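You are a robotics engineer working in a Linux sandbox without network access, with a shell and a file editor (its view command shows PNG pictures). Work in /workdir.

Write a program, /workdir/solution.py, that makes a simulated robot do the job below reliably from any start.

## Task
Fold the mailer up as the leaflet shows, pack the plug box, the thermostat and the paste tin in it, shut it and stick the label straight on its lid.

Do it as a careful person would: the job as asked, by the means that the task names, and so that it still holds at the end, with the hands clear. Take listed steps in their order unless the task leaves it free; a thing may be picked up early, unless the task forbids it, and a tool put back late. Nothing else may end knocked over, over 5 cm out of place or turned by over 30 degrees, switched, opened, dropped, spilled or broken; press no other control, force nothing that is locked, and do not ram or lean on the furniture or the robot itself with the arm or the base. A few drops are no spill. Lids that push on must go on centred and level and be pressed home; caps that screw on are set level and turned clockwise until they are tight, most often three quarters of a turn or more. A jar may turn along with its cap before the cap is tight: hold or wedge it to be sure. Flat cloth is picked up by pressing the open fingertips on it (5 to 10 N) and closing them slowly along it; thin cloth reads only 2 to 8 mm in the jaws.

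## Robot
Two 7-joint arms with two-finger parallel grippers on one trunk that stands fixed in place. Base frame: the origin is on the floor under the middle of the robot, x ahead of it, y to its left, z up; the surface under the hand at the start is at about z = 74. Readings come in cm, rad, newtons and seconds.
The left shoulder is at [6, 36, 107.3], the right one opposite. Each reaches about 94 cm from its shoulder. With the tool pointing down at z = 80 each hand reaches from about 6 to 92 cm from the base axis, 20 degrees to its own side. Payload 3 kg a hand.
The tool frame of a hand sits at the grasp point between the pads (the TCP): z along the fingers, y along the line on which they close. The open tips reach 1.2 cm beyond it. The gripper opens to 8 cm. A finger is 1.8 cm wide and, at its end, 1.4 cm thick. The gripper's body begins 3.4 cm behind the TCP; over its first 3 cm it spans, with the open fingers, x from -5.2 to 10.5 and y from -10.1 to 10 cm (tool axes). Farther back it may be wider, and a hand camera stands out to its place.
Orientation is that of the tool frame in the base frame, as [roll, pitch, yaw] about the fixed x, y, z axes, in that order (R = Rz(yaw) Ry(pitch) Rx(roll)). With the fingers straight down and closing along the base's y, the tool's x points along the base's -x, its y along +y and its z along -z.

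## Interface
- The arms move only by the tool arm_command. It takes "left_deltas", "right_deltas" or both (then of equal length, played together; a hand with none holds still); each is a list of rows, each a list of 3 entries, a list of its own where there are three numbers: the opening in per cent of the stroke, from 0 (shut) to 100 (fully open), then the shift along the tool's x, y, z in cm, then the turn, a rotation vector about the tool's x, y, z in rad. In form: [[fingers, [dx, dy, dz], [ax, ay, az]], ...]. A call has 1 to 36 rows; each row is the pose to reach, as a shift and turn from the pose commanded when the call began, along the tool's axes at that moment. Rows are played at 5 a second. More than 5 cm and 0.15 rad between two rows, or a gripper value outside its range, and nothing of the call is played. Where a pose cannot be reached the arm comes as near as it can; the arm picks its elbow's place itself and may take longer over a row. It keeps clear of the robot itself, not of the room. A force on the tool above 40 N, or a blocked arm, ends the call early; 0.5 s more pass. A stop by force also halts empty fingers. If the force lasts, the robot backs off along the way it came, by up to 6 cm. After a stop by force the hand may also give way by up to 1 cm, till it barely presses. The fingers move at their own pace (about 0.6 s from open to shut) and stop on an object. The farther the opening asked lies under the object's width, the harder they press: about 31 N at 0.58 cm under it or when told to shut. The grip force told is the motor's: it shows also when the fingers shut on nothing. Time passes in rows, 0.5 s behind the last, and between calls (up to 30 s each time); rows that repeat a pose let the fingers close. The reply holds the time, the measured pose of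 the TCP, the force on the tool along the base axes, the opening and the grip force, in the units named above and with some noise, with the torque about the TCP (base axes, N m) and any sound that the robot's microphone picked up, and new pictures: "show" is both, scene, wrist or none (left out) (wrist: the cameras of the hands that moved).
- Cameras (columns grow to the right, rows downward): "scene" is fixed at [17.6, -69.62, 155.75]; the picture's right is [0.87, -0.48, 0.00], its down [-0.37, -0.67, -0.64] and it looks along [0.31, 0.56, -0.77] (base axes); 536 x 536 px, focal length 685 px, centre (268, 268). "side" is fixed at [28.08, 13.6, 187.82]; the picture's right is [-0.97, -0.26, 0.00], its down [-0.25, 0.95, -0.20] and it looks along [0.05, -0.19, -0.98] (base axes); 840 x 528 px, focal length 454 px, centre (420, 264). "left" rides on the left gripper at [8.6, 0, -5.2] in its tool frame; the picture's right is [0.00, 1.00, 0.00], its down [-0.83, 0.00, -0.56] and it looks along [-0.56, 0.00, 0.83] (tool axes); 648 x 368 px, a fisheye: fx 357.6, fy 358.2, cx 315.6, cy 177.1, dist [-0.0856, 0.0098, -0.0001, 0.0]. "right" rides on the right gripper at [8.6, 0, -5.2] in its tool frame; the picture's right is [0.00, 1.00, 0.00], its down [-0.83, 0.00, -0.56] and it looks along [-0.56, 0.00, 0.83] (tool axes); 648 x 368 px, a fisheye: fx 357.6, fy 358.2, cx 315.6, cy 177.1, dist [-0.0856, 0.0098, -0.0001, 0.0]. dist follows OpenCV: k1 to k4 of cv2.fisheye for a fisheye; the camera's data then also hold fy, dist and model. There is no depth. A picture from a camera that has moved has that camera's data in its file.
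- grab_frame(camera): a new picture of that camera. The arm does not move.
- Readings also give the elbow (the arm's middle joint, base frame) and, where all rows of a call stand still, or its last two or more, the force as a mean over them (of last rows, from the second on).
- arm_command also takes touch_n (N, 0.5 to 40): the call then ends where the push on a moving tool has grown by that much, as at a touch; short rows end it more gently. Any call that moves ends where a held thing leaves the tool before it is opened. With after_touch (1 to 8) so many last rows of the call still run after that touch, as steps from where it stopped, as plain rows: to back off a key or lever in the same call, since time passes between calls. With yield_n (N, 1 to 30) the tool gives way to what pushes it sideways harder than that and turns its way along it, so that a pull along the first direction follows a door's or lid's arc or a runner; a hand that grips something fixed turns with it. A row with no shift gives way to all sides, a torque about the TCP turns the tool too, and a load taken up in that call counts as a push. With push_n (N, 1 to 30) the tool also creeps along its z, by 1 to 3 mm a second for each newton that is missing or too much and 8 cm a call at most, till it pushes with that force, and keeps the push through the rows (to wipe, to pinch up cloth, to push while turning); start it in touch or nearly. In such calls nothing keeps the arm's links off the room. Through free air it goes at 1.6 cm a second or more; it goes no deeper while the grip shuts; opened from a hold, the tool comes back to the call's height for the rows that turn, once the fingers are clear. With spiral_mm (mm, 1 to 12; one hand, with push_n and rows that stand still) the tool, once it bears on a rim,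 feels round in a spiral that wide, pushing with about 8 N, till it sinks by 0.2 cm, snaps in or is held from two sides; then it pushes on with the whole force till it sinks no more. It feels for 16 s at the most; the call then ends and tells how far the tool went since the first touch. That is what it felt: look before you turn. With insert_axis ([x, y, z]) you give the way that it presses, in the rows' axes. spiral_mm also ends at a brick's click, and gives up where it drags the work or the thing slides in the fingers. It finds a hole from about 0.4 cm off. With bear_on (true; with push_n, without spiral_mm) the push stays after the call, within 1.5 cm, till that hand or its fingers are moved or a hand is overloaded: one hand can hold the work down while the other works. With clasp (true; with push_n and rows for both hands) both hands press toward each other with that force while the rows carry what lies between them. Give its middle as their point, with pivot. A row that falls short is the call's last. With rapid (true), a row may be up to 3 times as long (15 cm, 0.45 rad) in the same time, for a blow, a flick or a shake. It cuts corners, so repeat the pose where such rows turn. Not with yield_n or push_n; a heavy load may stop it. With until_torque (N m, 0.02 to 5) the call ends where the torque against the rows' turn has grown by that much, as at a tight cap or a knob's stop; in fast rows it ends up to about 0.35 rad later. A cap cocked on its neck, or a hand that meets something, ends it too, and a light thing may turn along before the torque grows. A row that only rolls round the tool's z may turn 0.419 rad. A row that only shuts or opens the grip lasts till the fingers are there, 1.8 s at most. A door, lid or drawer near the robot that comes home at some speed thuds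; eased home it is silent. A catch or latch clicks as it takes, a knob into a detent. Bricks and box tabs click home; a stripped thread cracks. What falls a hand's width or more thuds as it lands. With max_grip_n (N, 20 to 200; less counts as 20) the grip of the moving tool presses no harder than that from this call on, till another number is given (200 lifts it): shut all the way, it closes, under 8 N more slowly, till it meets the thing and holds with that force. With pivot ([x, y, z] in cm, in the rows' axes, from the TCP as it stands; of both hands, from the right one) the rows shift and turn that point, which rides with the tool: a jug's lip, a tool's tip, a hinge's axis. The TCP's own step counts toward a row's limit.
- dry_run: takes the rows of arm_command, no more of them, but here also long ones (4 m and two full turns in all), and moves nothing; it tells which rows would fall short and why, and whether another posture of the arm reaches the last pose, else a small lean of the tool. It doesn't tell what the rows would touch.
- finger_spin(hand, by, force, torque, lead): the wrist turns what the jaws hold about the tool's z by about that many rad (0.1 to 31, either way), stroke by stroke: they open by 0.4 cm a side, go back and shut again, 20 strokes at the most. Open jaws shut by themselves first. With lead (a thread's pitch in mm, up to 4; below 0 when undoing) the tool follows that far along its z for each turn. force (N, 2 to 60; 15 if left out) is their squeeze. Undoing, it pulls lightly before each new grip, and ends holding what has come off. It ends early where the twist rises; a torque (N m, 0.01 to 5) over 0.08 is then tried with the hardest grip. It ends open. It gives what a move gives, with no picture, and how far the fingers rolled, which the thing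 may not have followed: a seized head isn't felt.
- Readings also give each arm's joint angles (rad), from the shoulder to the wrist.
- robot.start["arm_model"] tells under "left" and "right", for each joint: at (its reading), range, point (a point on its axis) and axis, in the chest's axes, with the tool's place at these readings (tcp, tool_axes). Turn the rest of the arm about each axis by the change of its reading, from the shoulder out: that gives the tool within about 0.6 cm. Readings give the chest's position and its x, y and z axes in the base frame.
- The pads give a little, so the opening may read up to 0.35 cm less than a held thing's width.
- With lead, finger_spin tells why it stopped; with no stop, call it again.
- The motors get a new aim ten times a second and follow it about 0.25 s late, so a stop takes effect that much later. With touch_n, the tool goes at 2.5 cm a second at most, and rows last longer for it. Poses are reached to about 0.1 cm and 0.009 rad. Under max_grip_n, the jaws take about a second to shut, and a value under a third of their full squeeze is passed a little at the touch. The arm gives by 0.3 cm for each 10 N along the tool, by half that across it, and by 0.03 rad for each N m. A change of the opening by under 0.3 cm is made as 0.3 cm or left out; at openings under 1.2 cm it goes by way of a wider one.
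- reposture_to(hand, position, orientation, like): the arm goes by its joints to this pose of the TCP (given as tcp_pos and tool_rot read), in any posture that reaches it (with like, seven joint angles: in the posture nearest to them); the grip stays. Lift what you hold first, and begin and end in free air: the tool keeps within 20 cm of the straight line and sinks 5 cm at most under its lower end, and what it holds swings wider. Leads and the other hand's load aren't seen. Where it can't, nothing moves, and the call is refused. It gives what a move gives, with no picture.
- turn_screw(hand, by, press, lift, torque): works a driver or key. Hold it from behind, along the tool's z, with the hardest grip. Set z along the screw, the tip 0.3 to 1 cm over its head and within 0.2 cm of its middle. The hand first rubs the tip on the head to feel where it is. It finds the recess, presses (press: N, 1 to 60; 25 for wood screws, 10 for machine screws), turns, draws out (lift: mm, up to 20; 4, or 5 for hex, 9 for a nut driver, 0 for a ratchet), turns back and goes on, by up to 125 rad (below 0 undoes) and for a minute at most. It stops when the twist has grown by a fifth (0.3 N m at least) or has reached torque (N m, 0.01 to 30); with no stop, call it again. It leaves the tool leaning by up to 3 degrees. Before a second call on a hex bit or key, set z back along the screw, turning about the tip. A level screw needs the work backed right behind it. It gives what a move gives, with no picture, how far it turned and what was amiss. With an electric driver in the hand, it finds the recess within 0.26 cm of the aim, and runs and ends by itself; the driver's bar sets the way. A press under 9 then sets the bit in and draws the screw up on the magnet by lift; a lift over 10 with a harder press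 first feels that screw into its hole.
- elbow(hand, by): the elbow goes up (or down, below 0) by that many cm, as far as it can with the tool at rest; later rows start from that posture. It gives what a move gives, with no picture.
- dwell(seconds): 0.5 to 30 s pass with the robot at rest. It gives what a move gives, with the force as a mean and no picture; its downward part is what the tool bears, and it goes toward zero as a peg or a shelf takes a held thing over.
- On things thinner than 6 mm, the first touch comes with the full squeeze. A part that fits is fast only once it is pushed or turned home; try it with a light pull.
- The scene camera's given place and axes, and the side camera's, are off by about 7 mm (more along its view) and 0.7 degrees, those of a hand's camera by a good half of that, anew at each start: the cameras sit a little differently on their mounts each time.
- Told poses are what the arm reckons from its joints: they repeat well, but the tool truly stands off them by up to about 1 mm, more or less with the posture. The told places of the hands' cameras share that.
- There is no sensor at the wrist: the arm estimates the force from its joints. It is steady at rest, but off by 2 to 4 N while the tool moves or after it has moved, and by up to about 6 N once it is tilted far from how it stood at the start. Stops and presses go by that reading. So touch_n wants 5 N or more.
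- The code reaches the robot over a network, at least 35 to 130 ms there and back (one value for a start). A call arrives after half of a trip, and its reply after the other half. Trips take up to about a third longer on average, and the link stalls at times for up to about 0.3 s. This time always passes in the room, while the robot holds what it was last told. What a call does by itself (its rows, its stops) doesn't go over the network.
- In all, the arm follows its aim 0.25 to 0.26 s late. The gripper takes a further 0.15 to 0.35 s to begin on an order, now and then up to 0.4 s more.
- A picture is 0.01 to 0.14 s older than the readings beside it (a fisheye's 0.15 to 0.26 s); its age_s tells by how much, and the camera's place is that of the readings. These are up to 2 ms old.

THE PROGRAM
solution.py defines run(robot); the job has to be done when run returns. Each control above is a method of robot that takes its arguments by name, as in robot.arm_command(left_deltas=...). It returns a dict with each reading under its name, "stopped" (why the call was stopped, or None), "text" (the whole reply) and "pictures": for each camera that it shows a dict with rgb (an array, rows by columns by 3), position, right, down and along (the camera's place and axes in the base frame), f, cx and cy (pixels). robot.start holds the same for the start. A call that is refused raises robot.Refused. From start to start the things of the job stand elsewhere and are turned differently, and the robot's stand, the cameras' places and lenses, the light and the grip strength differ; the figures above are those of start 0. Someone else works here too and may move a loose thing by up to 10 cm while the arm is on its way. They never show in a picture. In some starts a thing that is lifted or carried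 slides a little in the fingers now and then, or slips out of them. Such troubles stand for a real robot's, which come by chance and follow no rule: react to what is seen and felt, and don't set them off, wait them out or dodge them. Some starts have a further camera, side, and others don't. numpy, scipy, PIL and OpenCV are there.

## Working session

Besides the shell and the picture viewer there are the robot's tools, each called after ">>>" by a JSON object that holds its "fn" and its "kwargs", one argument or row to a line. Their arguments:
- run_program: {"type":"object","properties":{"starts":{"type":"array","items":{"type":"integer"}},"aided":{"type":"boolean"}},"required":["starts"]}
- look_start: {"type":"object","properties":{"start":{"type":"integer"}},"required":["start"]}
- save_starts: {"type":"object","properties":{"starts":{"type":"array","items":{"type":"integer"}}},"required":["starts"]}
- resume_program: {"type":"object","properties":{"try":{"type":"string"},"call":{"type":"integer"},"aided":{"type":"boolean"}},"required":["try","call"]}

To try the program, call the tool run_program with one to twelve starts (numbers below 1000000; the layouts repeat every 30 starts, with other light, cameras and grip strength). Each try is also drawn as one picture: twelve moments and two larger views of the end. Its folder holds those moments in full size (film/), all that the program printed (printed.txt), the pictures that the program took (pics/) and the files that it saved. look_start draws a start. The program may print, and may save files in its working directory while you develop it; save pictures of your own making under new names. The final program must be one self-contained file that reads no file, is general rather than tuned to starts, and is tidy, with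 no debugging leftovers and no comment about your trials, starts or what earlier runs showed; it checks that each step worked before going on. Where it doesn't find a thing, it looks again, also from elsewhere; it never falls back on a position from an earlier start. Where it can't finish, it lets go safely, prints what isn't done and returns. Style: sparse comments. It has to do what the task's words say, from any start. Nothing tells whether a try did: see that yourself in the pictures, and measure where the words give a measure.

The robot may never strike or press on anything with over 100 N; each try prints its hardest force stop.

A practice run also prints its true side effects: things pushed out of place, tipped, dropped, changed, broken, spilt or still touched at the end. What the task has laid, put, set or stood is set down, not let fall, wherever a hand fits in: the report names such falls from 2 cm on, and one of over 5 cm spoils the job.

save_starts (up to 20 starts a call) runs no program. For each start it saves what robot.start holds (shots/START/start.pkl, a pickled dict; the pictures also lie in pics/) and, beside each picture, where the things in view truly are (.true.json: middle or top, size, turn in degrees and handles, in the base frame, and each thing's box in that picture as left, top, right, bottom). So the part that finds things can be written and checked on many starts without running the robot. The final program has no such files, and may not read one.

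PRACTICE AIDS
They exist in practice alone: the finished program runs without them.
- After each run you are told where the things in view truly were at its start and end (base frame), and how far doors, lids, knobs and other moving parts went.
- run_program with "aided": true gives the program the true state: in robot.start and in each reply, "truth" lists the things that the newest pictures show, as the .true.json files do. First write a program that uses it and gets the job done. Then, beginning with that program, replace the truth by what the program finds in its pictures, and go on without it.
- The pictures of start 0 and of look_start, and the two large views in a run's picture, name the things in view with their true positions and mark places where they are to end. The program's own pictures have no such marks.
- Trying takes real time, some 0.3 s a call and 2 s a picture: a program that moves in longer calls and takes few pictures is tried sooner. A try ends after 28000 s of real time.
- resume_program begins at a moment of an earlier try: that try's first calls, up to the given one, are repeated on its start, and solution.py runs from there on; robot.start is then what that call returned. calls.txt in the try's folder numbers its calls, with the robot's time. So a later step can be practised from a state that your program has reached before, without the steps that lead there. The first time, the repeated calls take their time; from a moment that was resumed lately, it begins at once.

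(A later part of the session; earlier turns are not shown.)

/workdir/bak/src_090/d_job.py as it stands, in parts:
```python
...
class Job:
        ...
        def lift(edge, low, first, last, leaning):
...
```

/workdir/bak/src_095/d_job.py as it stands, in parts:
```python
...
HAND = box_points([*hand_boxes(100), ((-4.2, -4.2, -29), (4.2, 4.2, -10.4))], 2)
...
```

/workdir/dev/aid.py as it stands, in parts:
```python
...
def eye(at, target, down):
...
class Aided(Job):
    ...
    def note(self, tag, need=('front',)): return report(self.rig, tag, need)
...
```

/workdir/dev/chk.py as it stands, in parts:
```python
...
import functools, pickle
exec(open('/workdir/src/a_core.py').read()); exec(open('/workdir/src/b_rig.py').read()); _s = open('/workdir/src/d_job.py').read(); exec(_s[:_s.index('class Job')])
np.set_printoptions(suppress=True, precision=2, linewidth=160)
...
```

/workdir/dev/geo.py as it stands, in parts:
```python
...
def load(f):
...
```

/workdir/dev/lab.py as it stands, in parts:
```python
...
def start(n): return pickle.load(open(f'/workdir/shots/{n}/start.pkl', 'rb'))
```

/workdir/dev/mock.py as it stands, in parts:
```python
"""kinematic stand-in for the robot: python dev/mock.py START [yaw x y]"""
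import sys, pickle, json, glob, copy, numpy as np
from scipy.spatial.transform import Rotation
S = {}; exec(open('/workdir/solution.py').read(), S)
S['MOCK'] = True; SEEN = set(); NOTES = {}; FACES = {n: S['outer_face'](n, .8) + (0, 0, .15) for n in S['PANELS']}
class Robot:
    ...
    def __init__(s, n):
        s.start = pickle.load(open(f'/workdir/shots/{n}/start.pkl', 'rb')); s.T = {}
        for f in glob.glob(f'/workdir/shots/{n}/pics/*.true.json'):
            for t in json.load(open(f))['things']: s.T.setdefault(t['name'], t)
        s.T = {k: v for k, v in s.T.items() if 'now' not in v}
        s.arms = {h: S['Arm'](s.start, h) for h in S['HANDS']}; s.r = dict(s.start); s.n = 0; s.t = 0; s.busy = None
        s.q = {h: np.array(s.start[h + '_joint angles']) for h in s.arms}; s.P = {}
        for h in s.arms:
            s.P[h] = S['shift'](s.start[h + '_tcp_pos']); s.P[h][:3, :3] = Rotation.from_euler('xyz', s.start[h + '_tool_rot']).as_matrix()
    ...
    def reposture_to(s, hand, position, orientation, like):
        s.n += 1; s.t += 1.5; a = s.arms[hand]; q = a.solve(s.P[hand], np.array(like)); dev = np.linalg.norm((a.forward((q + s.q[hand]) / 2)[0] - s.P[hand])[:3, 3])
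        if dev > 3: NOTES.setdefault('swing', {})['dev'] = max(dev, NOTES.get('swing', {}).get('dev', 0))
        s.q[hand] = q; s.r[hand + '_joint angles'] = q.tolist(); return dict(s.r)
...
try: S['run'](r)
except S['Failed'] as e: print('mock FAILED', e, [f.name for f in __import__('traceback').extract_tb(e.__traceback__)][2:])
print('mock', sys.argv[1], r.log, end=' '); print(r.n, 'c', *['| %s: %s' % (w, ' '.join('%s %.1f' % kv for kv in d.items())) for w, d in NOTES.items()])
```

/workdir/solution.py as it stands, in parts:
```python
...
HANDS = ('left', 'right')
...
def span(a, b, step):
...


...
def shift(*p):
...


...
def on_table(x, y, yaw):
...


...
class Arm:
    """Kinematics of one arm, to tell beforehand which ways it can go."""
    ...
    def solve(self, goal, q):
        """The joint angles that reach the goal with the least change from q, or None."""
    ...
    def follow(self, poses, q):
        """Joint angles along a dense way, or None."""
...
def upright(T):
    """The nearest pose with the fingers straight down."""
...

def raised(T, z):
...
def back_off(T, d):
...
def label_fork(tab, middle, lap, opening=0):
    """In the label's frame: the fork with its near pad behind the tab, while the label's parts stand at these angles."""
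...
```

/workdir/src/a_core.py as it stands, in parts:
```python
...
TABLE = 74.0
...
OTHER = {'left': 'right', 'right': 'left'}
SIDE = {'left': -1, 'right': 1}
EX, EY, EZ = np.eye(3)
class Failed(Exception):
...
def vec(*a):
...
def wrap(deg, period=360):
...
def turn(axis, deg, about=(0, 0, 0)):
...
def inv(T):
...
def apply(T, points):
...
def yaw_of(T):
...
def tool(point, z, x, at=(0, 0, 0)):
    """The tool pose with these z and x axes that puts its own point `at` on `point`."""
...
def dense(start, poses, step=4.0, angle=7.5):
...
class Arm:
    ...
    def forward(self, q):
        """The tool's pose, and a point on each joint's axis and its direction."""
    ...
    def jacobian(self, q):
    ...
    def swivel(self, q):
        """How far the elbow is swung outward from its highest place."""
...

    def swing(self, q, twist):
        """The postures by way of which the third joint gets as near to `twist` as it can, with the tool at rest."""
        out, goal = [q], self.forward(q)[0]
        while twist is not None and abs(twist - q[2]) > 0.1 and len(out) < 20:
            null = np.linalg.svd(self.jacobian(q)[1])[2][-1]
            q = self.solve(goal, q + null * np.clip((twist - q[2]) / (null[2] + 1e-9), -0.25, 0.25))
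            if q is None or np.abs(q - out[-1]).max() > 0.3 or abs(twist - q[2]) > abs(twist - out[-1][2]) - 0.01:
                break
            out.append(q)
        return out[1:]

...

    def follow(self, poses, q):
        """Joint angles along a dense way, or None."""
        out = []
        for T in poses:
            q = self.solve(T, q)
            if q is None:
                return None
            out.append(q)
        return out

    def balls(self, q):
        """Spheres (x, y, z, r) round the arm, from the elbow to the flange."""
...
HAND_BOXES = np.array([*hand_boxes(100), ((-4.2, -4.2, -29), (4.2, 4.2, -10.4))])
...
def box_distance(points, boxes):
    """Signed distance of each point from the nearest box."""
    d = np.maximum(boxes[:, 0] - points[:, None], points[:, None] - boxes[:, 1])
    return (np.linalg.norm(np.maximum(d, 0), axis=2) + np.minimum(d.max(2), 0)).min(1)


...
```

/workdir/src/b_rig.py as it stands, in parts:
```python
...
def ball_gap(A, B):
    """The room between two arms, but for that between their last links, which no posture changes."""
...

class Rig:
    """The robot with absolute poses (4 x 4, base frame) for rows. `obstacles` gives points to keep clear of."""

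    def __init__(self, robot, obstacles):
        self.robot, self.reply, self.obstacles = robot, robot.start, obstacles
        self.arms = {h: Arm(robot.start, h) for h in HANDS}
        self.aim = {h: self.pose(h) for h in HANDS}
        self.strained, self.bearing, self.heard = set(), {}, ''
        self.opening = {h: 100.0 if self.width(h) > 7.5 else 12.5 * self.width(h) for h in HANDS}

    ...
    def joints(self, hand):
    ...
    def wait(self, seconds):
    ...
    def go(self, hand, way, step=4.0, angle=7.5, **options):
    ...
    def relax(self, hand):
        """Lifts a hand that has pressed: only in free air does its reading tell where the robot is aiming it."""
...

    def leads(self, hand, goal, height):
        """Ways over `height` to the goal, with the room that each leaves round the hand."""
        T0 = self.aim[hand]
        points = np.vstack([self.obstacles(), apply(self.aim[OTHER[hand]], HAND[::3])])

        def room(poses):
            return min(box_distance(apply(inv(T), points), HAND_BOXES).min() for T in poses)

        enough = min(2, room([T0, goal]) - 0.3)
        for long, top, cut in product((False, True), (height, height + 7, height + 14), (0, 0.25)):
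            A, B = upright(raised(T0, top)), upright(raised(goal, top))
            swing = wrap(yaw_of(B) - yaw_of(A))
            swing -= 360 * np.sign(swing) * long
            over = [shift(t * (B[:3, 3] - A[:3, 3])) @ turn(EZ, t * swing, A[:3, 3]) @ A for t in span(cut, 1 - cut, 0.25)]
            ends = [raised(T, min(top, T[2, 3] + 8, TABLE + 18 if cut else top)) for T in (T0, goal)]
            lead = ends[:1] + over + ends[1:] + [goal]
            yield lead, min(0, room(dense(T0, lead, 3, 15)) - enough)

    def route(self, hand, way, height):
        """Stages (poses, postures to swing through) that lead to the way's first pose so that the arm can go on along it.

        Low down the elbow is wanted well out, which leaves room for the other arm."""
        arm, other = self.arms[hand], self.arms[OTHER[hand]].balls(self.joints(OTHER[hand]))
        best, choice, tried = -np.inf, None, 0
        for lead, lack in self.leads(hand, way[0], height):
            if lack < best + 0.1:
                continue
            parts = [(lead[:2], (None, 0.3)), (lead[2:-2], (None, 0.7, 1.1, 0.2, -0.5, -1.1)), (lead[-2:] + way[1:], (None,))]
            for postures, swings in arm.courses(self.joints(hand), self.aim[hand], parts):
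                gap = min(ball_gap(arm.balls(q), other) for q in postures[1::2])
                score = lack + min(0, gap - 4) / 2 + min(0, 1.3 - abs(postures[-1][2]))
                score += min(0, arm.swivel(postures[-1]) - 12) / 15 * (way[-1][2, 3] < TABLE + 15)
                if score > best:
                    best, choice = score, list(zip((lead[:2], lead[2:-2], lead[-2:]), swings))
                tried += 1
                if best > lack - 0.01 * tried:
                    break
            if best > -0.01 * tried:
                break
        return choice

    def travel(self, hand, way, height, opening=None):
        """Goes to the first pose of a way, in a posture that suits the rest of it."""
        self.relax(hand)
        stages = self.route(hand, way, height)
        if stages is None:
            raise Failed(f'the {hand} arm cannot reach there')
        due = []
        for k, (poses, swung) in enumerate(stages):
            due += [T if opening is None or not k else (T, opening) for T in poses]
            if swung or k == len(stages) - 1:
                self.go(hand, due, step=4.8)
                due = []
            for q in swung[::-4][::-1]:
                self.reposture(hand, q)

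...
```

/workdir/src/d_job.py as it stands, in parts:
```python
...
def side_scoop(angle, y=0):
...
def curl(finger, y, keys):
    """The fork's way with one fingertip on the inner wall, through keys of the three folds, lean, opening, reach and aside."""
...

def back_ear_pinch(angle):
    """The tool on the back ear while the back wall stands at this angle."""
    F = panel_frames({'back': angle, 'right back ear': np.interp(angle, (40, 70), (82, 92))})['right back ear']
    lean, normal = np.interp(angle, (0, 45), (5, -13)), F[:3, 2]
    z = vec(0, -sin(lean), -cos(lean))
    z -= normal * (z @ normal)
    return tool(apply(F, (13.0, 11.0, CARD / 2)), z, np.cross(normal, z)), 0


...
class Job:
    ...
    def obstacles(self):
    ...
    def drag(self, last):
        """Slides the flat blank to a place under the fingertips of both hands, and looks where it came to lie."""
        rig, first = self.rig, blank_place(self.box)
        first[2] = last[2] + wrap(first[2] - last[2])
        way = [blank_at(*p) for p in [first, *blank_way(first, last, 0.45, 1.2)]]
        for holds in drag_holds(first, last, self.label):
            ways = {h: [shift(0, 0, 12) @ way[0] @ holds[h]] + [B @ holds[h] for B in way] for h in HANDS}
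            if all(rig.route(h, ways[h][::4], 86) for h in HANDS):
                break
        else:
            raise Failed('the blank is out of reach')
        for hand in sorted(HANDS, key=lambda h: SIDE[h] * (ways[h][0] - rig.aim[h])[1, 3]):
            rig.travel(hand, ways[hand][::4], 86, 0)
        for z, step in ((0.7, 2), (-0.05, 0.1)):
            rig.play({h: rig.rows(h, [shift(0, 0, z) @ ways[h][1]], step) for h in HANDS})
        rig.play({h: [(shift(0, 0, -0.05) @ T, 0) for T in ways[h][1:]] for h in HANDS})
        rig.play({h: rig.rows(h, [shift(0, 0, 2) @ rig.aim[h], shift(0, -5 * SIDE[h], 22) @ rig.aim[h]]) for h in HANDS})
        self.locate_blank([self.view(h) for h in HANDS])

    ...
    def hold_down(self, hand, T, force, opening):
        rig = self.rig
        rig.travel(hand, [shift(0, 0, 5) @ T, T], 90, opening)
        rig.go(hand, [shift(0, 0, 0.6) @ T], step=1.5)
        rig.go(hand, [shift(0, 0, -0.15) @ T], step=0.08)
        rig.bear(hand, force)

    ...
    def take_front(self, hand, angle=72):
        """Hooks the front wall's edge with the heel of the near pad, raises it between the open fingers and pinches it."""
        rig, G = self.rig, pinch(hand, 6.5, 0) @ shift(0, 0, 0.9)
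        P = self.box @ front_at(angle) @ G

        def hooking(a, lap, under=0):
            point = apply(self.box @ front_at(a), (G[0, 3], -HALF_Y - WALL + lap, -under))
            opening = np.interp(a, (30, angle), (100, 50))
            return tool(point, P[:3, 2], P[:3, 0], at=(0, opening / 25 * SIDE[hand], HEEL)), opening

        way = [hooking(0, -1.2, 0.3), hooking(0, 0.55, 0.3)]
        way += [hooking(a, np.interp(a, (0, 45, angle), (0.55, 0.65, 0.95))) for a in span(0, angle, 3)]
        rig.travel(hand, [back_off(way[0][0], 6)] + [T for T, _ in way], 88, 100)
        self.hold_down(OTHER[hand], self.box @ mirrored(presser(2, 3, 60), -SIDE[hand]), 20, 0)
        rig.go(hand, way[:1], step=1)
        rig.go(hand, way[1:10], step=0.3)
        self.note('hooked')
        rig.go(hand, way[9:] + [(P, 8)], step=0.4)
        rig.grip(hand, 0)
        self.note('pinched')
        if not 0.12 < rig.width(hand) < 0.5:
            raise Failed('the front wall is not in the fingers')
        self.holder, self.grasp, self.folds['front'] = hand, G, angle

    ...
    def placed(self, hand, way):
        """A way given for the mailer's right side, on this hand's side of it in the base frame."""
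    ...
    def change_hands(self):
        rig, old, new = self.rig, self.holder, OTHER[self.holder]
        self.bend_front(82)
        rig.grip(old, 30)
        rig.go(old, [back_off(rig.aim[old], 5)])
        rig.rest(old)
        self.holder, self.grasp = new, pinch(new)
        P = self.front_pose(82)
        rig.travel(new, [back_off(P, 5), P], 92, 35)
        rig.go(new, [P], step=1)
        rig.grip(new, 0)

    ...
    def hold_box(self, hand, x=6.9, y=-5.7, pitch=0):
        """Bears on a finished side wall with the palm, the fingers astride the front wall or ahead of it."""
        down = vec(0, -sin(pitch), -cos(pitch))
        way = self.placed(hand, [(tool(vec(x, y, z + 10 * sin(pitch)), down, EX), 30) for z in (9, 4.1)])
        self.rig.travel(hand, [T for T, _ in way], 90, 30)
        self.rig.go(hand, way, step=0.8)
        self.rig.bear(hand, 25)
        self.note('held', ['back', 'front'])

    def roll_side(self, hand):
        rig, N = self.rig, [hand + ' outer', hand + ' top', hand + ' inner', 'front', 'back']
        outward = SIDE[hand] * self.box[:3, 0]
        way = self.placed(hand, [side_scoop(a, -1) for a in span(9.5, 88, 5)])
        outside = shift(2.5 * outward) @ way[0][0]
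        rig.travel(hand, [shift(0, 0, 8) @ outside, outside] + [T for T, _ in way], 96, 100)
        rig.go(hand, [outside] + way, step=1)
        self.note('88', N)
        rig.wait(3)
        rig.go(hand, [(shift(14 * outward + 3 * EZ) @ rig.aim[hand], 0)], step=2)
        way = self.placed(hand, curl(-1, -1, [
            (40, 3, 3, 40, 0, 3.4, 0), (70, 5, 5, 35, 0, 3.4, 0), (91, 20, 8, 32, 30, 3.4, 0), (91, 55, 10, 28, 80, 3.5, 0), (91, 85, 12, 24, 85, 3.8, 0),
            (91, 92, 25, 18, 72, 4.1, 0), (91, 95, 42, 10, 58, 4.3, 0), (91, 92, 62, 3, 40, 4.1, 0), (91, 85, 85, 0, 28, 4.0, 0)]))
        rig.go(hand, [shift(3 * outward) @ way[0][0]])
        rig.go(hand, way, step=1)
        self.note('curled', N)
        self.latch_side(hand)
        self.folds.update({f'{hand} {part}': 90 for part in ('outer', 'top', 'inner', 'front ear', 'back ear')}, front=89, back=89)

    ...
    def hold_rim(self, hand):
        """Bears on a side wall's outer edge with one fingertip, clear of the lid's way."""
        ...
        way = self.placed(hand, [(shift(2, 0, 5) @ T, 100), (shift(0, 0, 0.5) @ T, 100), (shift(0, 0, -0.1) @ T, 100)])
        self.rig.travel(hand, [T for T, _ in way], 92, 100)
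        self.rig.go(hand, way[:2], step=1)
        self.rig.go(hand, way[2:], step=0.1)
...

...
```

```bash
cd /workdir; cat > /tmp/t.py <<'E'
import pickle, numpy as np
exec(open('/workdir/solution.py').read())
for n, p in ((0, (39.9, -37.1, -61)), (27, (43.2, -37.1, -97)), (1, (48.5,-37,-78))):
    st = pickle.load(open(f'/workdir/shots/{n}/start.pkl','rb'))
    L = shift(0,0,7.75) @ on_table(*p)
    way = [L @ label_fork(a, 0, np.interp(a, (0, 45), (1.7, 1.3)), np.interp(a, (35, 70), (100, 18)))[0] for a in span(-8, 70, 10)]
    way = [back_off(way[0], 5)] + way
    for h in HANDS:
        A = Arm(st, h); rng = np.random.default_rng(0); found = []
        for k in range(60):
            q = rng.uniform(A.low, A.high) * (1,1,.6,1,.8,1,1)
            for _ in range(3):
                r = A.solve(way[0], q)
                if r is not None: break
                q = q + rng.normal(0, .3, 7)
            if r is not None:
                f = A.follow(way, r)
                if f: found.append((np.minimum(np.array(f) - A.low, A.high - np.array(f)).min(), r))
        found.sort(key=lambda a: abs(a[1][4]) + abs(a[1][2]) / 3)
        print(n, h, len(found), *['%.2f %s' % (m, r.round(1)) for m, r in found[:4]])
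E
python /tmp/t.py
```

```text
0 left 0
0 right 15 0.07 [-1.1 -0.5  1.2  3.   1.6  0.5 -3.4] 0.07 [ 0.9 -0.7 -1.6  3.  -1.5  0.4 -1.4] 0.12 [-0.4  0.1 -0.1  2.8 -2.  -0.4 -0.6] 0.10 [ 0.5  0.1 -1.1  2.8 -1.9 -0.4 -0.7]
27 left 18 0.09 [ 1.3  1.1 -0.2  1.  -0.1  0.9 -3.5] 0.13 [ 1.3  1.1 -0.1  1.  -0.2  1.  -3.5] 0.20 [ 1.2  1.1  0.1  1.  -0.5  1.  -3.4] 0.22 [ 1.1  1.1  0.2  1.  -0.5  1.  -3.4]
27 right 14 0.20 [-0.1 -0.1 -0.3  2.8 -1.8 -0.1  0. ] 0.06 [ 1.8  0.2 -2.2  3.  -1.3 -0.2 -0.5] 0.10 [ 1.  -0.7 -1.5  2.9 -1.8  0.5 -0.4] 0.12 [-2.2  0.5  1.7  2.9 -1.7  0.3 -0.3]
1 left 0
1 right 20 0.15 [ 1.5 -0.2 -1.9  2.8 -0.9 -0.1 -1.3] 0.05 [-0.8  0.   0.9  2.8  1.3  0.  -3. ] 0.08 [ 0.7  0.3 -1.1  2.6 -1.7 -0.5 -0.3] 0.08 [ 0.7  0.3 -1.1  2.6 -1.7 -0.5 -0.3]
```

```bash
cd /workdir; python - <<'E'
p='src/a_core.py'; s=open(p).read()
a=s.index('    def swing(self'); b=s.index('    def follow(self')
s=s[:a]+'''    def swing(self, q, steps):
        """The postures through which the elbow swings by so many steps, either way, with the tool at rest; or None."""
        out, goal, ahead = [q], self.forward(q)[0], np.eye(7)[2] * steps
        for _ in range(abs(steps)):
            null = np.linalg.svd(self.jacobian(q)[1])[2][-1]
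            ahead = 0.3 * null * np.sign(null @ ahead)
            q = self.solve(goal, q + ahead)
            if q is None or np.linalg.norm(q - out[-1] - ahead) > 0.1:
                return None
            out.append(q)
        return out[1:]

    def courses(self, q, T, parts):
        """Ways through parts (poses, swings that may follow them), each as all its postures and those of each swing."""
        if not parts:
            yield [], []
            return
        poses, choices = parts[0]
        passed = self.follow(dense(T, poses, 8, 15), q)
        for steps in choices if passed else ():
            swung = self.swing(passed[-1], steps)
            if swung is not None:
                for postures, swings in self.courses((passed + swung)[-1], poses[-1], parts[1:]):
                    yield passed + swung + postures, [swung] + swings

'''+s[b:]
s=s.replace('''    d = np.maximum(boxes[:, 0] - points[:, None], points[:, None] - boxes[:, 1])
    return (np.linalg.norm(np.maximum(d, 0), axis=2) + np.minimum(d.max(2), 0)).min(1)''','''    d = np.maximum(boxes[:, 0].T[..., None] - points.T[:, None], points.T[:, None] - boxes[:, 1].T[..., None]).copy()
    return (np.sqrt((np.maximum(d, 0) ** 2).sum(0)) + np.minimum(d.max(0), 0)).min(0)''')
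open(p,'w').write(s)
p='src/b_rig.py'; s=open(p).read()
s=s.replace("parts = [(lead[:2], (None, 0.3)), (lead[2:-2], (None, 0.7, 1.1, 0.2, -0.5, -1.1)), (lead[-2:] + way[1:], (None,))]",
"parts = [(lead[:2], (0, 4, -4)), (lead[2:-2], (0, 2, -2, 4, -4, 7, -7, 10, -10)), (lead[-2:] + way[1:], (0,))]")
open(p,'w').write(s)
p='dev/mock.py'; s=open(p).read()
s=s.replace("S['MOCK'] = True;","import functools; _bp = S['box_points']; _C = {}\ndef _cached(b, g):\n    k = (np.round(b, 1).tobytes(), g)\n    if k not in _C: _C[k] = _bp(b, g)\n    return _C[k]\nS['box_points'] = _cached\nS['MOCK'] = True;")
open(p,'w').write(s)
E
time W=500 ./all q1 0 27 14 17 3 1
```

```text
FAILED the right arm cannot reach there ['stick', 'take_label', 'travel']
0  pl(37,55) pa(62,55) th(54,55) >46,3,-9 >46,8,-49 >46,12,-90 397 c | swing: dev 3.3
FAILED the right arm cannot reach there ['stick', 'take_label', 'travel']
27  pl(53,55) th(43,55) >53,1,-114 >51,8,-90 361 c | swing: dev 3.3
FAILED the right arm cannot reach there ['stick', 'lay_label', 'travel']
14  pl(45,65) pa(67,65) th(55,65) >51,22,-90 365 c | swing: dev 3.5
17 =50,27 t869 416 c | fold_up/roll_side: arms -7.2 | roll_side/latch_side: arms -7.4 | fold_up/unhand: arms -3.2 | unhand/rest: arms 0.1 | swing: dev 3.1
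3 =45,17 t867 449 c | swing: dev 3.4
1 =50,10 t831 414 c | swing: dev 3.2
real	1m6.801s
user	1m59.943s
sys	0m0.506s
```

```bash
cd /workdir; cat > /tmp/t.py <<'E'
import pickle, numpy as np
exec(open('/workdir/solution.py').read())
for n, p in ((0, (39.9, -37.1, -61)), (27, (43.2, -37.1, -97))):
    st = pickle.load(open(f'/workdir/shots/{n}/start.pkl','rb'))
    L = shift(0,0,7.75) @ on_table(*p)
    way = [L @ label_fork(a, 0, np.interp(a, (0, 45), (1.7, 1.3)), np.interp(a, (35, 70), (100, 18)))[0] for a in span(-8, 70, 10)]
    way = [back_off(way[0], 5)] + way
    A = Arm(st, 'right'); q = np.array(st['right_joint angles']); B = upright(raised(way[0], 95))
    q = A.follow(dense(A.forward(q)[0], [B]), q)[-1]
    for k in (0, 2, -2, 4, -4, 7, -7, 10, -10, 14, -14):
        s = A.swing(q, k)
        if s is None: print(k, None); continue
        r = (s or [q])[-1]; P = dense(B, way, 8, 15); i = 0; r0 = r
        for T in P:
            x = A.solve(T, r)
            if x is None: break
            r = x; i += 1
        print(k, r0.round(1), i, len(P), r.round(1))
E
python /tmp/t.py;  TRACE='change_hands|pin_walls|hold_box|roll_side|raise_back' python dev/mock.py 17 | cut -c6-170 | awk '{k=$1 $2; if (k!=l && p) print p; p=$0; l=k} END {print p}' | head -n 14
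```

```text
0 [ 0.3 -0.6 -0.5  2.9 -0.3  0.8 -2. ] 11 11 [ 1.  -0.6 -1.7  2.9 -1.5  0.3 -1.3]
2 [-0.1 -0.5 -0.1  2.9 -0.1  0.7 -2.2] 11 11 [ 1.  -0.6 -1.7  2.9 -1.6  0.3 -1.3]
-2 [ 0.6 -0.7 -0.8  2.9 -0.6  0.9 -1.8] 11 11 [ 1.  -0.8 -1.7  2.9 -1.6  0.4 -1.3]
4 [-0.4 -0.5  0.3  2.9  0.2  0.7 -2.4] 11 11 [-2.1  0.2  2.1  3.   1.2 -0.  -3.3]
-4 [ 0.8 -0.9 -1.1  2.9 -0.9  1.1 -1.6] 11 11 [ 0.9 -1.  -1.7  2.9 -1.7  0.6 -1.3]
7 [-0.8 -0.7  0.8  2.9  0.6  0.9 -2.7] 11 11 [-1.3 -0.9  1.5  2.9  1.8  1.  -3.4]
-7 [ 1.1 -1.4 -1.3  2.8 -1.2  1.5 -1.3] 11 11 [ 0.8 -1.7 -1.8  3.  -1.9  1.3 -1.5]
10 [-1.2 -1.1  1.2  2.8  1.   1.2 -3. ] 11 11 [-1.4 -1.1  1.6  2.9  1.8  1.2 -3.4]
-10 None
14 None
-14 None
0 [ 0.5 -0.5 -0.6  2.9 -0.4  0.8 -1.2] 11 11 [ 0.   0.  -0.3  2.7 -2.4 -0.1  0.6]
2 [ 0.1 -0.5 -0.2  2.9 -0.2  0.7 -1.4] 11 11 [-0.1  0.  -0.3  2.7 -2.3 -0.1  0.6]
-2 [ 0.8 -0.7 -0.9  2.8 -0.7  0.9 -1. ] 11 11 [ 1.3 -0.1 -1.7  2.8 -1.9  0.   0. ]
4 [-0.2 -0.5  0.1  2.9  0.1  0.7 -1.6] 11 11 [-1.5 -0.2  1.7  2.8  1.9  0.  -3. ]
-4 [ 1.  -1.  -1.2  2.8 -1.   1.1 -0.8] 11 11 [ 1.1 -1.1 -1.6  2.9 -1.9  0.9 -0.4]
7 [-0.7 -0.6  0.7  2.9  0.5  0.8 -1.9] 11 11 [-1.4 -0.2  1.7  2.8  1.9  0.1 -3. ]
-7 [ 1.2 -1.5 -1.3  2.8 -1.3  1.6 -0.6] 11 11 [ 1.  -1.3 -1.7  2.9 -2.   1.1 -0.5]
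10 [-1.1 -0.9  1.1  2.8  0.9  1.1 -2.2] 11 11 [-1.3 -0.8  1.6  2.9  1.8  0.6 -2.7]
-10 None
14 [-1.4 -1.6  1.3  2.8  1.3  1.7 -2.5] 11 11 [-1.2 -1.4  1.7  2.9  2.   1.1 -2.5]
-14 None
change_hands/bend_front ['right'] 27.2 [-1.5  0.7  1.   2.3 -0.   0.7 -0.5] 35 [ 0.4  0.8  0.6  1.8 -0.9  0.5 -0. ] 24
fold_up/change_hands ['right'] 27.5 [-1.5  0.7  1.   2.3 -0.   0.7 -0.5] 35 [ 0.3  0.7  0.7  1.9 -0.8  0.6 -0.1] 24
change_hands/rest ['right'] 26.3 [-1.5  0.7  1.   2.3 -0.   0.7 -0.5] 35 [-0.6 -0.6  0.4  2.6  0.3  1.1 -0.4] -17
fold_up/change_hands ['left'] 51.9 [-0.8  0.3  0.8  2.9  0.4 -0.  -2. ] 11 [-0.6 -0.6  0.4  2.6  0.3  1.1 -0.4] -17
fold_up/raise_back ['right'] 4.6 [-0.7  0.2  0.6  2.8  0.2  0.2 -1.8] 8 [ 0.4  1.   0.7  1.6 -1.   0.8  1.5] 30
fold_up/pin_walls ['left'] 4.7 [-0.3  0.3  0.2  2.7 -0.2  0.3 -1.2] 4 [ 0.4  1.   0.7  1.6 -1.   0.8  1.5] 30
pin_walls/bear ['left'] 5.5 [-0.3  0.3  0.2  2.7 -0.2  0.3 -1.2] 4 [ 0.4  1.   0.7  1.6 -1.   0.8  1.5] 30
fold_up/roll_side ['right'] 6.2 [-0.3  0.3  0.2  2.7 -0.2  0.3 -1.2] 4 [ 0.6  0.9  0.4  1.6 -0.5  0.8  1.2] 18
roll_side/latch_side ['right'] 6.2 [-0.3  0.3  0.2  2.7 -0.2  0.3 -1.2] 4 [ 0.5  0.8  0.4  1.6 -0.4  0.8  1.1] 18
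fold_up/hold_box ['right'] 14.8 [-0.7 -0.6  0.4  2.6  0.3  1.2 -0.4] -19 [ 0.7  0.8  0.3  1.6 -0.4  0.7 -0.4] 14
hold_box/bear ['right'] 18.4 [-0.7 -0.6  0.4  2.6  0.3  1.2 -0.4] -19 [ 0.7  0.8  0.3  1.6 -0.4  0.7 -0.4] 14
fold_up/roll_side ['left'] -7.2 [-2.1 -0.6  2.2  2.5  1.1  0.5 -0.8] -27 [ 0.7  0.8  0.3  1.6 -0.4  0.7 -0.4] 14
roll_side/latch_side ['left'] -7.2 [-1.9 -0.5  2.   2.6  0.9  0.6 -0.6] -25 [ 0.7  0.8  0.3  1.6 -0.4  0.7 -0.4] 14
shut/hold_box ['left'] 50.4 [-0.9  0.2  0.7  2.8 -0.7  0.3 -1.1] 9 [-0.1 -0.6 -0.1  2.6 -0.   1.1 -0.1] 2
```

```bash
cd /workdir; cat > /tmp/dbg.py <<'E'
import sys, pickle
src = open('/workdir/dev/mock.py').read()
src = src.replace("except S['Failed'] as e: print(", """except S['Failed'] as e:
    tb = e.__traceback__
    while tb.tb_next: tb = tb.tb_next
    L = tb.tb_frame.f_locals; rig, hand, way, height = L['self'], L['hand'], L['way'], L['height']; arm = rig.arms[hand]
    print('q', rig.joints(hand).round(1), rig.aim[hand][:3, 3], way[0][:3, 3])
    for lead, lack in rig.leads(hand, way[0], height):
        q = rig.joints(hand); P = S['dense'](rig.aim[hand], lead + way[1:], 8, 15); i = 0
        for T in P:
            x = arm.solve(T, q)
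            if x is None: break
            q = x; i += 1
        print(round(lack, 1), i, len(P), len(S['dense'](rig.aim[hand], lead, 8, 15)), q.round(2))
    print(""")
exec(src)
E
python /tmp/dbg.py 27 | head -n 8 & python /tmp/dbg.py 14 | head -n 14 > /tmp/o; wait; cat /tmp/o
```

```text
q [-1.  -0.5  1.   2.6  0.3  1.  -0.8] [ 42.23 -37.66  96.93] [ 38.74 -38.57  86.84]
0 7 37 9 [-0.73 -0.74  0.84  2.97  0.84  0.7  -2.09]
0 6 36 8 [-0.76 -0.69  0.9   2.96  0.87  0.65 -1.98]
0 7 37 9 [-0.49 -0.74  0.51  2.97  0.5   0.73 -1.87]
0 6 36 8 [-0.51 -0.69  0.57  2.97  0.53  0.67 -1.76]
0 7 37 9 [-0.49 -0.82  0.46  2.92  0.45  0.86 -1.85]
0 7 37 9 [-0.73 -0.87  0.84  2.97  0.88  0.79 -2.03]
0 17 57 29 [-1.21 -1.1   1.2   2.77  1.06  1.26  1.98]
q [ 1.8 -1.5 -1.3  2.6 -1.6  1.8  0.3] [ 47.54 -26.5   97.49] [52.86 18.   95.62]
0 9 21 14 [ 2.8  -1.49 -1.42  1.79 -1.45  1.7   0.05]
0 7 17 10 [ 2.8  -1.49 -1.42  1.79 -1.46  1.7   0.05]
0 9 21 14 [ 2.78 -1.11 -1.53  1.74 -1.11  1.53 -0.03]
0 7 17 10 [ 2.78 -1.13 -1.52  1.74 -1.12  1.54 -0.03]
0 9 21 14 [ 2.8  -1.   -1.49  1.64 -0.99  1.6  -0.09]
0 8 19 12 [ 2.8  -1.02 -1.48  1.64 -1.01  1.62 -0.08]
0 12 37 30 [ 2.2  -0.26 -1.64  2.32 -0.35  0.83  1.97]
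0 10 33 26 [ 2.19 -0.32 -1.63  2.31 -0.43  0.86  2.03]
0 16 37 30 [ 1.94  1.26 -1.78  1.99  1.2   1.62  2.02]
0 14 33 26 [ 1.94  1.25 -1.78  1.99  1.19  1.62  2.03]
0 16 37 30 [-1.26 -1.28  1.22  1.88  1.17  1.79  2.02]
0 14 33 26 [-1.27 -1.3   1.21  1.88  1.2   1.82  2.02]
mock FAILED the right arm cannot reach there ['stick', 'lay_label', 'travel']
```

```bash
cd /workdir; python - <<'E'
p='src/b_rig.py'; s=open(p).read()
a=s.index('    def leads(self'); b=s.index("        due = []\n        for k")
s=s[:a]+'''    def leads(self, hand, goal, height):
        """Ways over `height` to the goal, and how much room each lacks round the hand."""
        T0 = self.aim[hand]
        points = np.vstack([self.obstacles(), apply(self.aim[OTHER[hand]], HAND[::3])])

        def room(poses):
            return min(box_distance(apply(inv(T), points), HAND_BOXES).min() for T in poses)

        enough = min(2, room([T0, goal]) - 0.3)
        for long, top, (cut, rise) in product((False, True), (height, height + 7, height + 14), ((0, 8), (0.25, 8), (0, 0))):
            A, B = upright(raised(T0, top)), upright(raised(goal, top))
            swing = wrap(yaw_of(B) - yaw_of(A))
            swing -= 360 * np.sign(swing) * long
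            over = [shift(t * (B[:3, 3] - A[:3, 3])) @ turn(EZ, t * swing, A[:3, 3]) @ A for t in span(cut, 1 - cut, 0.25)]
            ends = [raised(T, min(top, T[2, 3] + rise, TABLE + 18 if cut else top)) for T in (T0, goal)]
            lead = ends[:1] + over + ends[1:] + [goal]
            yield lead, max(0, enough - room(dense(T0, lead, 3, 15)))

    def route(self, hand, way, height, spread=False):
        """Stages (poses, postures to swing through) that lead to the way's first pose so that the arm can go on along it.

        With `spread` the elbow is wanted well out, to leave room for the other arm."""
        arm, other = self.arms[hand], self.arms[OTHER[hand]].balls(self.joints(OTHER[hand]))
        swings = (0, 2, -2, 4, -4, 7, -7, 10, -10)
        best, choice, tried = np.inf, None, 0
        for lead, lack in self.leads(hand, way[0], height):
            parts = [(lead[:2], swings[::3] + swings[4:6]), (lead[2:-2], swings), (lead[-2:] + way[1:], (0,))]
            for postures, swung in arm.courses(self.joints(hand), self.aim[hand], parts) if lack < best - 0.1 else ():
                gap, q = min(ball_gap(arm.balls(q), other) for q in postures[1::2]), postures[-1]
                cost = lack + max(0, 4 - gap) / 2 + max(0, abs(q[2]) - 1.1) + spread * max(0, abs(arm.swivel(q) - 27) / 15 - 1)
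                if cost < best - 0.05:
                    best, choice = cost, list(zip((lead[:2], lead[2:-2], lead[-2:]), swung))
                tried += 1
                if best < lack + 0.01 * tried:
                    break
            if best < 0.01 * tried:
                break
        return choice

    def travel(self, hand, way, height, opening=None, spread=False):
        """Goes to the first pose of a way, in a posture that suits the rest of it."""
        self.relax(hand)
        stages = self.route(hand, way, height, spread)
        if stages is None:
            raise Failed(f'the {hand} arm cannot reach there')
'''+s[b:]
s=s.replace("swings[::3] + swings[4:6]","(0, 4, -4, 8, -8)")
s=s.replace("""        swings = (0, 2, -2, 4, -4, 7, -7, 10, -10)
""","").replace("(lead[2:-2], swings)","(lead[2:-2], (0, 2, -2, 4, -4, 7, -7, 10, -10)),\n                    ").replace(",\n                    , ",",\n                     ")
open(p,'w').write(s)
p='src/d_job.py'; s=open(p).read()
for a in ("rig.travel(hand, ways[hand][::4], 86, 0","rig.travel(hand, [shift(0, 0, 5) @ T, T], 90, opening","+ [T for T, _ in way], 88, 100","rig.travel(new, [back_off(P, 5), P], 92, 35","self.rig.travel(hand, [T for T, _ in way], 90, 30","self.rig.travel(hand, [T for T, _ in way], 92, 100"):
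    assert s.count(a+')')==1, a
    s=s.replace(a+')',a+', spread=True)')
a=s.index("        way = self.placed(hand, [side_scoop(a, -1)"); b=s.index("        self.note('curled'")
s=s[:a]+'''        lift = self.placed(hand, [side_scoop(a, -1) for a in span(9.5, 88, 5)])
        roll = self.placed(hand, curl(-1, -1, CURL))
        outside, aside, before = shift(2.5 * outward) @ lift[0][0], shift(14 * outward + 3 * EZ) @ lift[-1][0], shift(3 * outward) @ roll[0][0]
        rig.travel(hand, [shift(0, 0, 8) @ outside, outside, *(T for T, _ in lift), aside, before, *(T for T, _ in roll)], 96, 100)
        rig.go(hand, [outside] + lift, step=1)
        self.note('88', N)
        rig.wait(3)
        rig.go(hand, [(aside, 0)], step=2)
        rig.go(hand, [before])
        rig.go(hand, roll, step=1)
'''+s[b:]
s=s.replace('''def back_ear_pinch(''','''CURL = [(40, 3, 3, 40, 0, 3.4, 0), (70, 5, 5, 35, 0, 3.4, 0), (91, 20, 8, 32, 30, 3.4, 0), (91, 55, 10, 28, 80, 3.5, 0),
        (91, 85, 12, 24, 85, 3.8, 0), (91, 92, 25, 18, 72, 4.1, 0), (91, 95, 42, 10, 58, 4.3, 0), (91, 92, 62, 3, 40, 4.1, 0),
        (91, 85, 85, 0, 28, 4.0, 0)]


def back_ear_pinch(''')
open(p,'w').write(s)
E
sed -i "s/if dev > 3:/if dev > 4:/" dev/mock.py; time W=500 ./all q1
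```

```text
0 =45,12 t856 421 c
1 =50,10 t809 386 c | shut/hold_box: arms -8.0 | hold_box/bear: arms -7.1 | locate/look: arms -5.6 | shut/fold_wing: arms 0.7
2 =50,23 t871 421 c
3 =45,17 t838 406 c
4 =45,7 t798 374 c
5 =55,21 t790 366 c
6 =52,7 t798 380 c
7 =50,14 t807 386 c | unhand/rest: arms -2.4
8 =50,7 t790 370 c
9 =52,13 t781 363 c | fold_up/roll_side: arms -5.5 | roll_side/latch_side: arms -6.0 | fold_up/unhand: arms -2.1
10 =50,17 t763 345 c
11 =52,8 t857 406 c
12 =52,18 t807 381 c
13 =52,13 t802 386 c
14 =50,22 t807 382 c
15 =50,7 t795 378 c
16 =52,16 t802 379 c
17 =50,27 t872 413 c | shut/fold_wing: arms -3.1 | shut/rest: arms 0.3
18 =50,7 t842 391 c
19 =45,7 t799 380 c
20 =50,9 t804 381 c
21 =45,9 t797 379 c
22 =52,9 t798 379 c
23 =52,14 t802 368 c
24 =45,7 t789 371 c
25 =52,7 t859 406 c
26 =50,20 t789 366 c
27 =50,8 t792 365 c
28 =50,18 t838 396 c | shut/unhand: arms 0.5 | unhand/rest: arms -2.9
29 =52,23 t786 362 c
real	5m37.129s
user	10m21.696s
sys	0m2.415s
```

```bash
cd /workdir; F='{k=$1 $2; if (k!=l && p) print p; p=$0; l=k} END {print p}'; (TRACE='hold_box|look|rest' python dev/mock.py 1 | cut -c6-150 | awk "$F" | grep -B4 -A1 -e '-7.1' > /tmp/o1;  TRACE='hold_box|fold_wing|look' python dev/mock.py 17 | cut -c6-150 | grep -B8 -A1 -e ' -3.1 \[' >> /tmp/o1) & TRACE='roll_side|look|hold_box' python dev/mock.py 9 | cut -c6-150 | grep -B8 -e ' -5.5 \['; TRACE='unhand|rest|relax' python dev/mock.py 7 | cut -c6-150 | grep -B3 -A1 -e ' -2.4 \['; wait; cat /tmp/o1
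```

```text
fold_up/roll_side ['left'] 20.4 [ 0.2 -0.2 -0.1  2.3 -0.   1.  -1.5] 1 [ 0.3  0.7  0.5  2.  -0.6  0.6 -0.4] 18
fold_up/roll_side ['left'] 14.6 [-0.9 -0.2  0.9  2.5  0.2  0.8 -0.2] -9 [ 0.3  0.7  0.5  2.  -0.6  0.6 -0.4] 18
fold_up/roll_side ['left'] 15.0 [-2.2 -0.4  2.   2.4  1.2  1.2 -1.1] -22 [ 0.3  0.7  0.5  2.  -0.6  0.6 -0.4] 18
fold_up/roll_side ['left'] 10.1 [-1.9 -0.3  2.1  2.5  1.2  0.9 -0.7] -13 [ 0.3  0.7  0.5  2.  -0.6  0.6 -0.4] 18
fold_up/roll_side ['left'] 8.6 [-1.9 -0.3  2.1  2.5  1.2  0.8 -0.7] -13 [ 0.3  0.7  0.5  2.  -0.6  0.6 -0.4] 18
fold_up/roll_side ['left'] 10.3 [-2.  -0.1  1.8  2.5  0.9  0.9 -0.8] -8 [ 0.3  0.7  0.5  2.  -0.6  0.6 -0.4] 18
fold_up/roll_side ['left'] 20.8 [-2.4 -0.6  2.2  2.4  1.3  1.2 -1.2] -26 [ 0.3  0.7  0.5  2.  -0.6  0.6 -0.4] 18
fold_up/roll_side ['left'] 1.7 [-2.  -0.5  2.3  2.4  1.4  0.8 -0.8] -23 [ 0.3  0.7  0.5  2.  -0.6  0.6 -0.4] 18
fold_up/roll_side ['left'] -5.5 [-1.8 -0.7  2.2  2.4  1.1  0.6 -0.5] -32 [ 0.3  0.7  0.5  2.  -0.6  0.6 -0.4] 18
shut/rest ['left'] 6.1 [ 1.6  1.4 -2.2  2.5  1.   1.7 -1. ] -82 [ 0.3  0.6  0.5  2.2 -0.4  0.5 -0.4] 15
unhand/relax ['right'] 4.2 [ 1.6  1.4 -2.2  2.5  1.   1.7 -1. ] -82 [ 0.3  0.5  0.6  2.3 -0.4  0.6 -0.4] 15
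shut/unhand ['right'] 2.2 [ 1.6  1.4 -2.2  2.5  1.   1.7 -1. ] -82 [ 0.2  0.4  0.6  2.3 -0.3  0.6 -0.5] 13
unhand/rest ['right'] -2.4 [ 1.6  1.4 -2.2  2.5  1.   1.7 -1. ] -82 [-0.5 -0.6  0.3  2.6  0.2  1.1 -0.3] -12
shut_lid/relax ['left'] 6.2 [ 1.3  0.2 -0.7  2.6  0.3  0.4 -1.3] -8 [-0.1  0.6  0.8  2.4 -0.7  0.1 -0.4] 26
shut/rest ['right'] 6.2 [ 2.8 -0.3 -2.5  2.7 -0.6  0.3 -0.7] 11 [ 0.5 -0.7 -0.6  2.6 -0.4  1.2  0.2] 26
unhand/rest ['left'] 29.1 [ 1.5  1.4 -2.2  2.5  1.   1.8 -1.1] -86 [ 0.5 -0.7 -0.6  2.6 -0.4  1.2  0.2] 26
locate/look ['right'] 10.6 [ 1.5  1.4 -2.2  2.5  1.   1.8 -1.1] -86 [ 1.2  0.  -0.6  2.1  0.   1.1 -1. ] -0
shut/hold_box ['right'] -8.0 [ 1.5  1.4 -2.2  2.5  1.   1.8 -1.1] -86 [ 1.6  0.6 -0.7  2.3  0.8  0.6 -1.3] -22
hold_box/bear ['right'] -7.1 [ 1.5  1.4 -2.2  2.5  1.   1.8 -1.1] -86 [ 1.6  0.6 -0.7  2.3  0.8  0.6 -1.3] -22
locate/look ['left'] -0.1 [ 1.8  0.9 -1.9  2.2  0.9  1.4 -2.1] -57 [ 1.6  0.6 -0.7  2.3  0.8  0.6 -1.3] -22
--
take_label/look ['right'] 31.7 [-0.7 -0.7  0.5  2.6  0.3  1.2 -0.4] -20 [-0.7 -0.2  0.7  2.5 -0.   1.  -0.5] -7
lay_label/rest ['left'] 15.3 [-0.9 -0.7  0.6  2.6  0.4  1.2 -0.5] -30 [ 0.5  0.3  0.4  2.3 -0.8  0.5 -0.1] 6
locate/look ['right'] 15.8 [-0.9 -0.7  0.6  2.6  0.4  1.2 -0.5] -30 [ 0.   0.   0.5  2.1 -0.   1.1 -1. ] 0
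stick/rest ['right'] 24.5 [-0.9 -0.7  0.6  2.6  0.4  1.2 -0.5] -30 [-0.4 -0.6  0.2  2.6  0.1  1.1 -0.3] -9
1 =50,10 t809 386 c | shut/hold_box: arms -8.0 | hold_box/bear: arms -7.1 | locate/look: arms -5.6 | shut/fold_wing: arms 0.7
locate/look ['right'] 11.8 [ 1.   0.3 -0.8  2.8  0.8  0.3 -2.1] -10 [ 0.5  0.3  0.3  1.7 -0.1  1.2 -0.7] 7
shut/fold_wing ['right'] 11.8 [ 1.   0.3 -0.8  2.8  0.8  0.3 -2.1] -10 [ 0.5  0.4  0.3  1.5 -0.1  1.3 -0.7] 8
shut/fold_wing ['right'] 14.7 [ 1.   0.3 -0.8  2.8  0.8  0.3 -2.1] -10 [ 0.   0.7  1.1  1.3 -0.6  1.5 -0.5] 39
shut/fold_wing ['right'] 15.1 [ 1.   0.3 -0.8  2.8  0.8  0.3 -2.1] -10 [-0.3  1.3  1.4  1.7 -1.2  1.  -0.3] 69
shut/fold_wing ['right'] 14.9 [ 1.   0.3 -0.8  2.8  0.8  0.3 -2.1] -10 [-0.2  1.3  1.3  1.6 -1.2  1.  -0.3] 69
shut/fold_wing ['right'] 14.9 [ 1.   0.3 -0.8  2.8  0.8  0.3 -2.1] -10 [-0.2  1.3  1.3  1.6 -1.2  1.  -0.3] 69
shut/fold_wing ['right'] 0.7 [ 1.   0.3 -0.8  2.8  0.8  0.3 -2.1] -10 [ 0.1  1.   1.1  1.6 -1.3  1.1  1.7] 48
shut/fold_wing ['right'] 0.4 [ 1.   0.3 -0.8  2.8  0.8  0.3 -2.1] -10 [ 0.2  1.   1.1  1.5 -1.3  1.2  1.7] 48
shut/fold_wing ['right'] -3.1 [ 1.   0.3 -0.8  2.8  0.8  0.3 -2.1] -10 [ 0.3  1.1  1.   1.3 -1.3  1.2  1.6] 51
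shut/fold_wing ['right'] -3.1 [ 1.   0.3 -0.8  2.8  0.8  0.3 -2.1] -10 [ 0.2  1.   1.   1.5 -1.3  1.2  1.7] 48
shut/fold_wing ['right'] 0.3 [ 1.   0.3 -0.8  2.8  0.8  0.3 -2.1] -10 [ 0.2  1.   1.1  1.5 -1.2  1.3  1.7] 48
```

```bash
cd /workdir; python - <<'E'
p='src/b_rig.py'; s=open(p).read()
a=s.index('    def route(self')
s=s[:a]+'''    def cost(self, hand, postures, spread):
        """How ill a course suits the arm. With `spread` its elbow is wanted well out, to leave room for the other."""
        arm, other = self.arms[hand], self.arms[OTHER[hand]].balls(self.joints(OTHER[hand]))
        gap, q = min(ball_gap(arm.balls(q), other) for q in postures[::-2]), postures[-1]
        off = max(0, abs(arm.swivel(q) - 27) / 15 - 1) if spread else max(0, -25 - arm.swivel(q)) / 15
        return max(0, 4 - gap) / 2 + max(0, abs(q[2]) - 1.1) + off

    def route(self, hand, way, height, spread=False):
        """Stages (poses, postures to swing through) that lead to the way's first pose so that the arm can go on along it."""
        best, choice, tried = np.inf, None, 0
        for lead, lack in self.leads(hand, way[0], height):
            if lack > best - 0.1:
                continue
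            parts = [(lead[:2], (0, 4, -4, 8, -8)), (lead[2:-2], SWINGS), (lead[-2:] + way[1:], (0,))]
            for postures, swung in self.arms[hand].courses(self.joints(hand), self.aim[hand], parts):
                cost, tried = lack + self.cost(hand, postures, spread), tried + 1
                if cost < best - 0.05:
                    best, choice = cost, list(zip((lead[:2], lead[2:-2], lead[-2:]), swung))
                if best < lack + 0.01 * tried:
                    break
            if best < 0.01 * tried:
                break
        return choice

    def travel(self, hand, way, height, opening=None, spread=False):
        """Goes to the first pose of a way, in a posture that suits the rest of it."""
        self.relax(hand)
        stages = self.route(hand, way, height, spread)
        if stages is None:
            raise Failed(f'the {hand} arm cannot reach there')
        due = []
        for k, (poses, swung) in enumerate(stages):
            due += [T if opening is None or not k else (T, opening) for T in poses]
            if swung or k == len(stages) - 1:
                self.go(hand, due, step=4.8)
                due = []
            for q in swung[::-3][::-1]:
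                self.reposture(hand, self.aim[hand], q)
        self.prepare(hand, way, spread)

    def prepare(self, hand, way, spread=False):
        """Swings the elbow, where the hand stands, if another posture suits the way better."""
        best, choice = np.inf, []
        parts = [([self.aim[hand]], SWINGS), (way, (0,))]
        for postures, (swung, _) in self.arms[hand].courses(self.joints(hand), self.aim[hand], parts):
            cost = self.cost(hand, postures, spread)
            if cost < best - 0.2:
                best, choice = cost, swung
            if best < 0.2:
                break
        for q in choice[::-2][::-1]:
            self.reposture(hand, self.aim[hand], q)

    def reposture(self, hand, T, q):
        try:
            self.reply = self.robot.reposture_to(hand=hand, position=T[:3, 3].tolist(), like=list(map(float, q)),
                                                 orientation=Rotation.from_matrix(T[:3, :3]).as_euler('xyz').tolist())
            self.aim[hand] = T
        except self.robot.Refused:
            pass

    def rest(self, hand):
        """Takes a hand up and out of the other's way, and unwinds its shoulder if that has turned right round."""
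        if abs(self.joints(hand)[2]) > 1.6:
            self.travel(hand, [tool(vec(57, -42 * SIDE[hand], TABLE + 36), -EZ, -EX)], TABLE + 30)
            self.reposture(hand, self.aim[hand], (0, 0, 0, 2.1, 0, 1, 0))
        self.travel(hand, [tool(vec(42, -42 * SIDE[hand], TABLE + 34), -EZ, -EX)], TABLE + 30)
'''
s=s.replace("class Rig:\n","SWINGS = 0, 2, -2, 4, -4, 7, -7, 10, -10\n\n\nclass Rig:\n")
open(p,'w').write(s)
p='src/d_job.py'; s=open(p).read()
s=s.replace("""        rig.go(hand, [before])
""","""        rig.prepare(hand, [before] + [T for T, _ in roll])
        rig.go(hand, [before])
""")
open(p,'w').write(s)
E
time W=500 ./all q1 1 7 9 17 28 0
```

```text
1 =50,10 t822 395 c
7 =50,14 t831 401 c | swing: dev 21.8
9 =52,13 t812 392 c
17 =50,27 t909 438 c | swing: dev 24.4 | shut/fold_wing: arms -2.9 | shut/rest: arms 0.4
28 =50,18 t850 399 c
0 =45,12 t886 431 c | swing: dev 23.2
real	1m16.964s
user	2m13.034s
sys	0m0.562s
```

```bash
cd /workdir; ./mk q1
```

```text
(no output)
```

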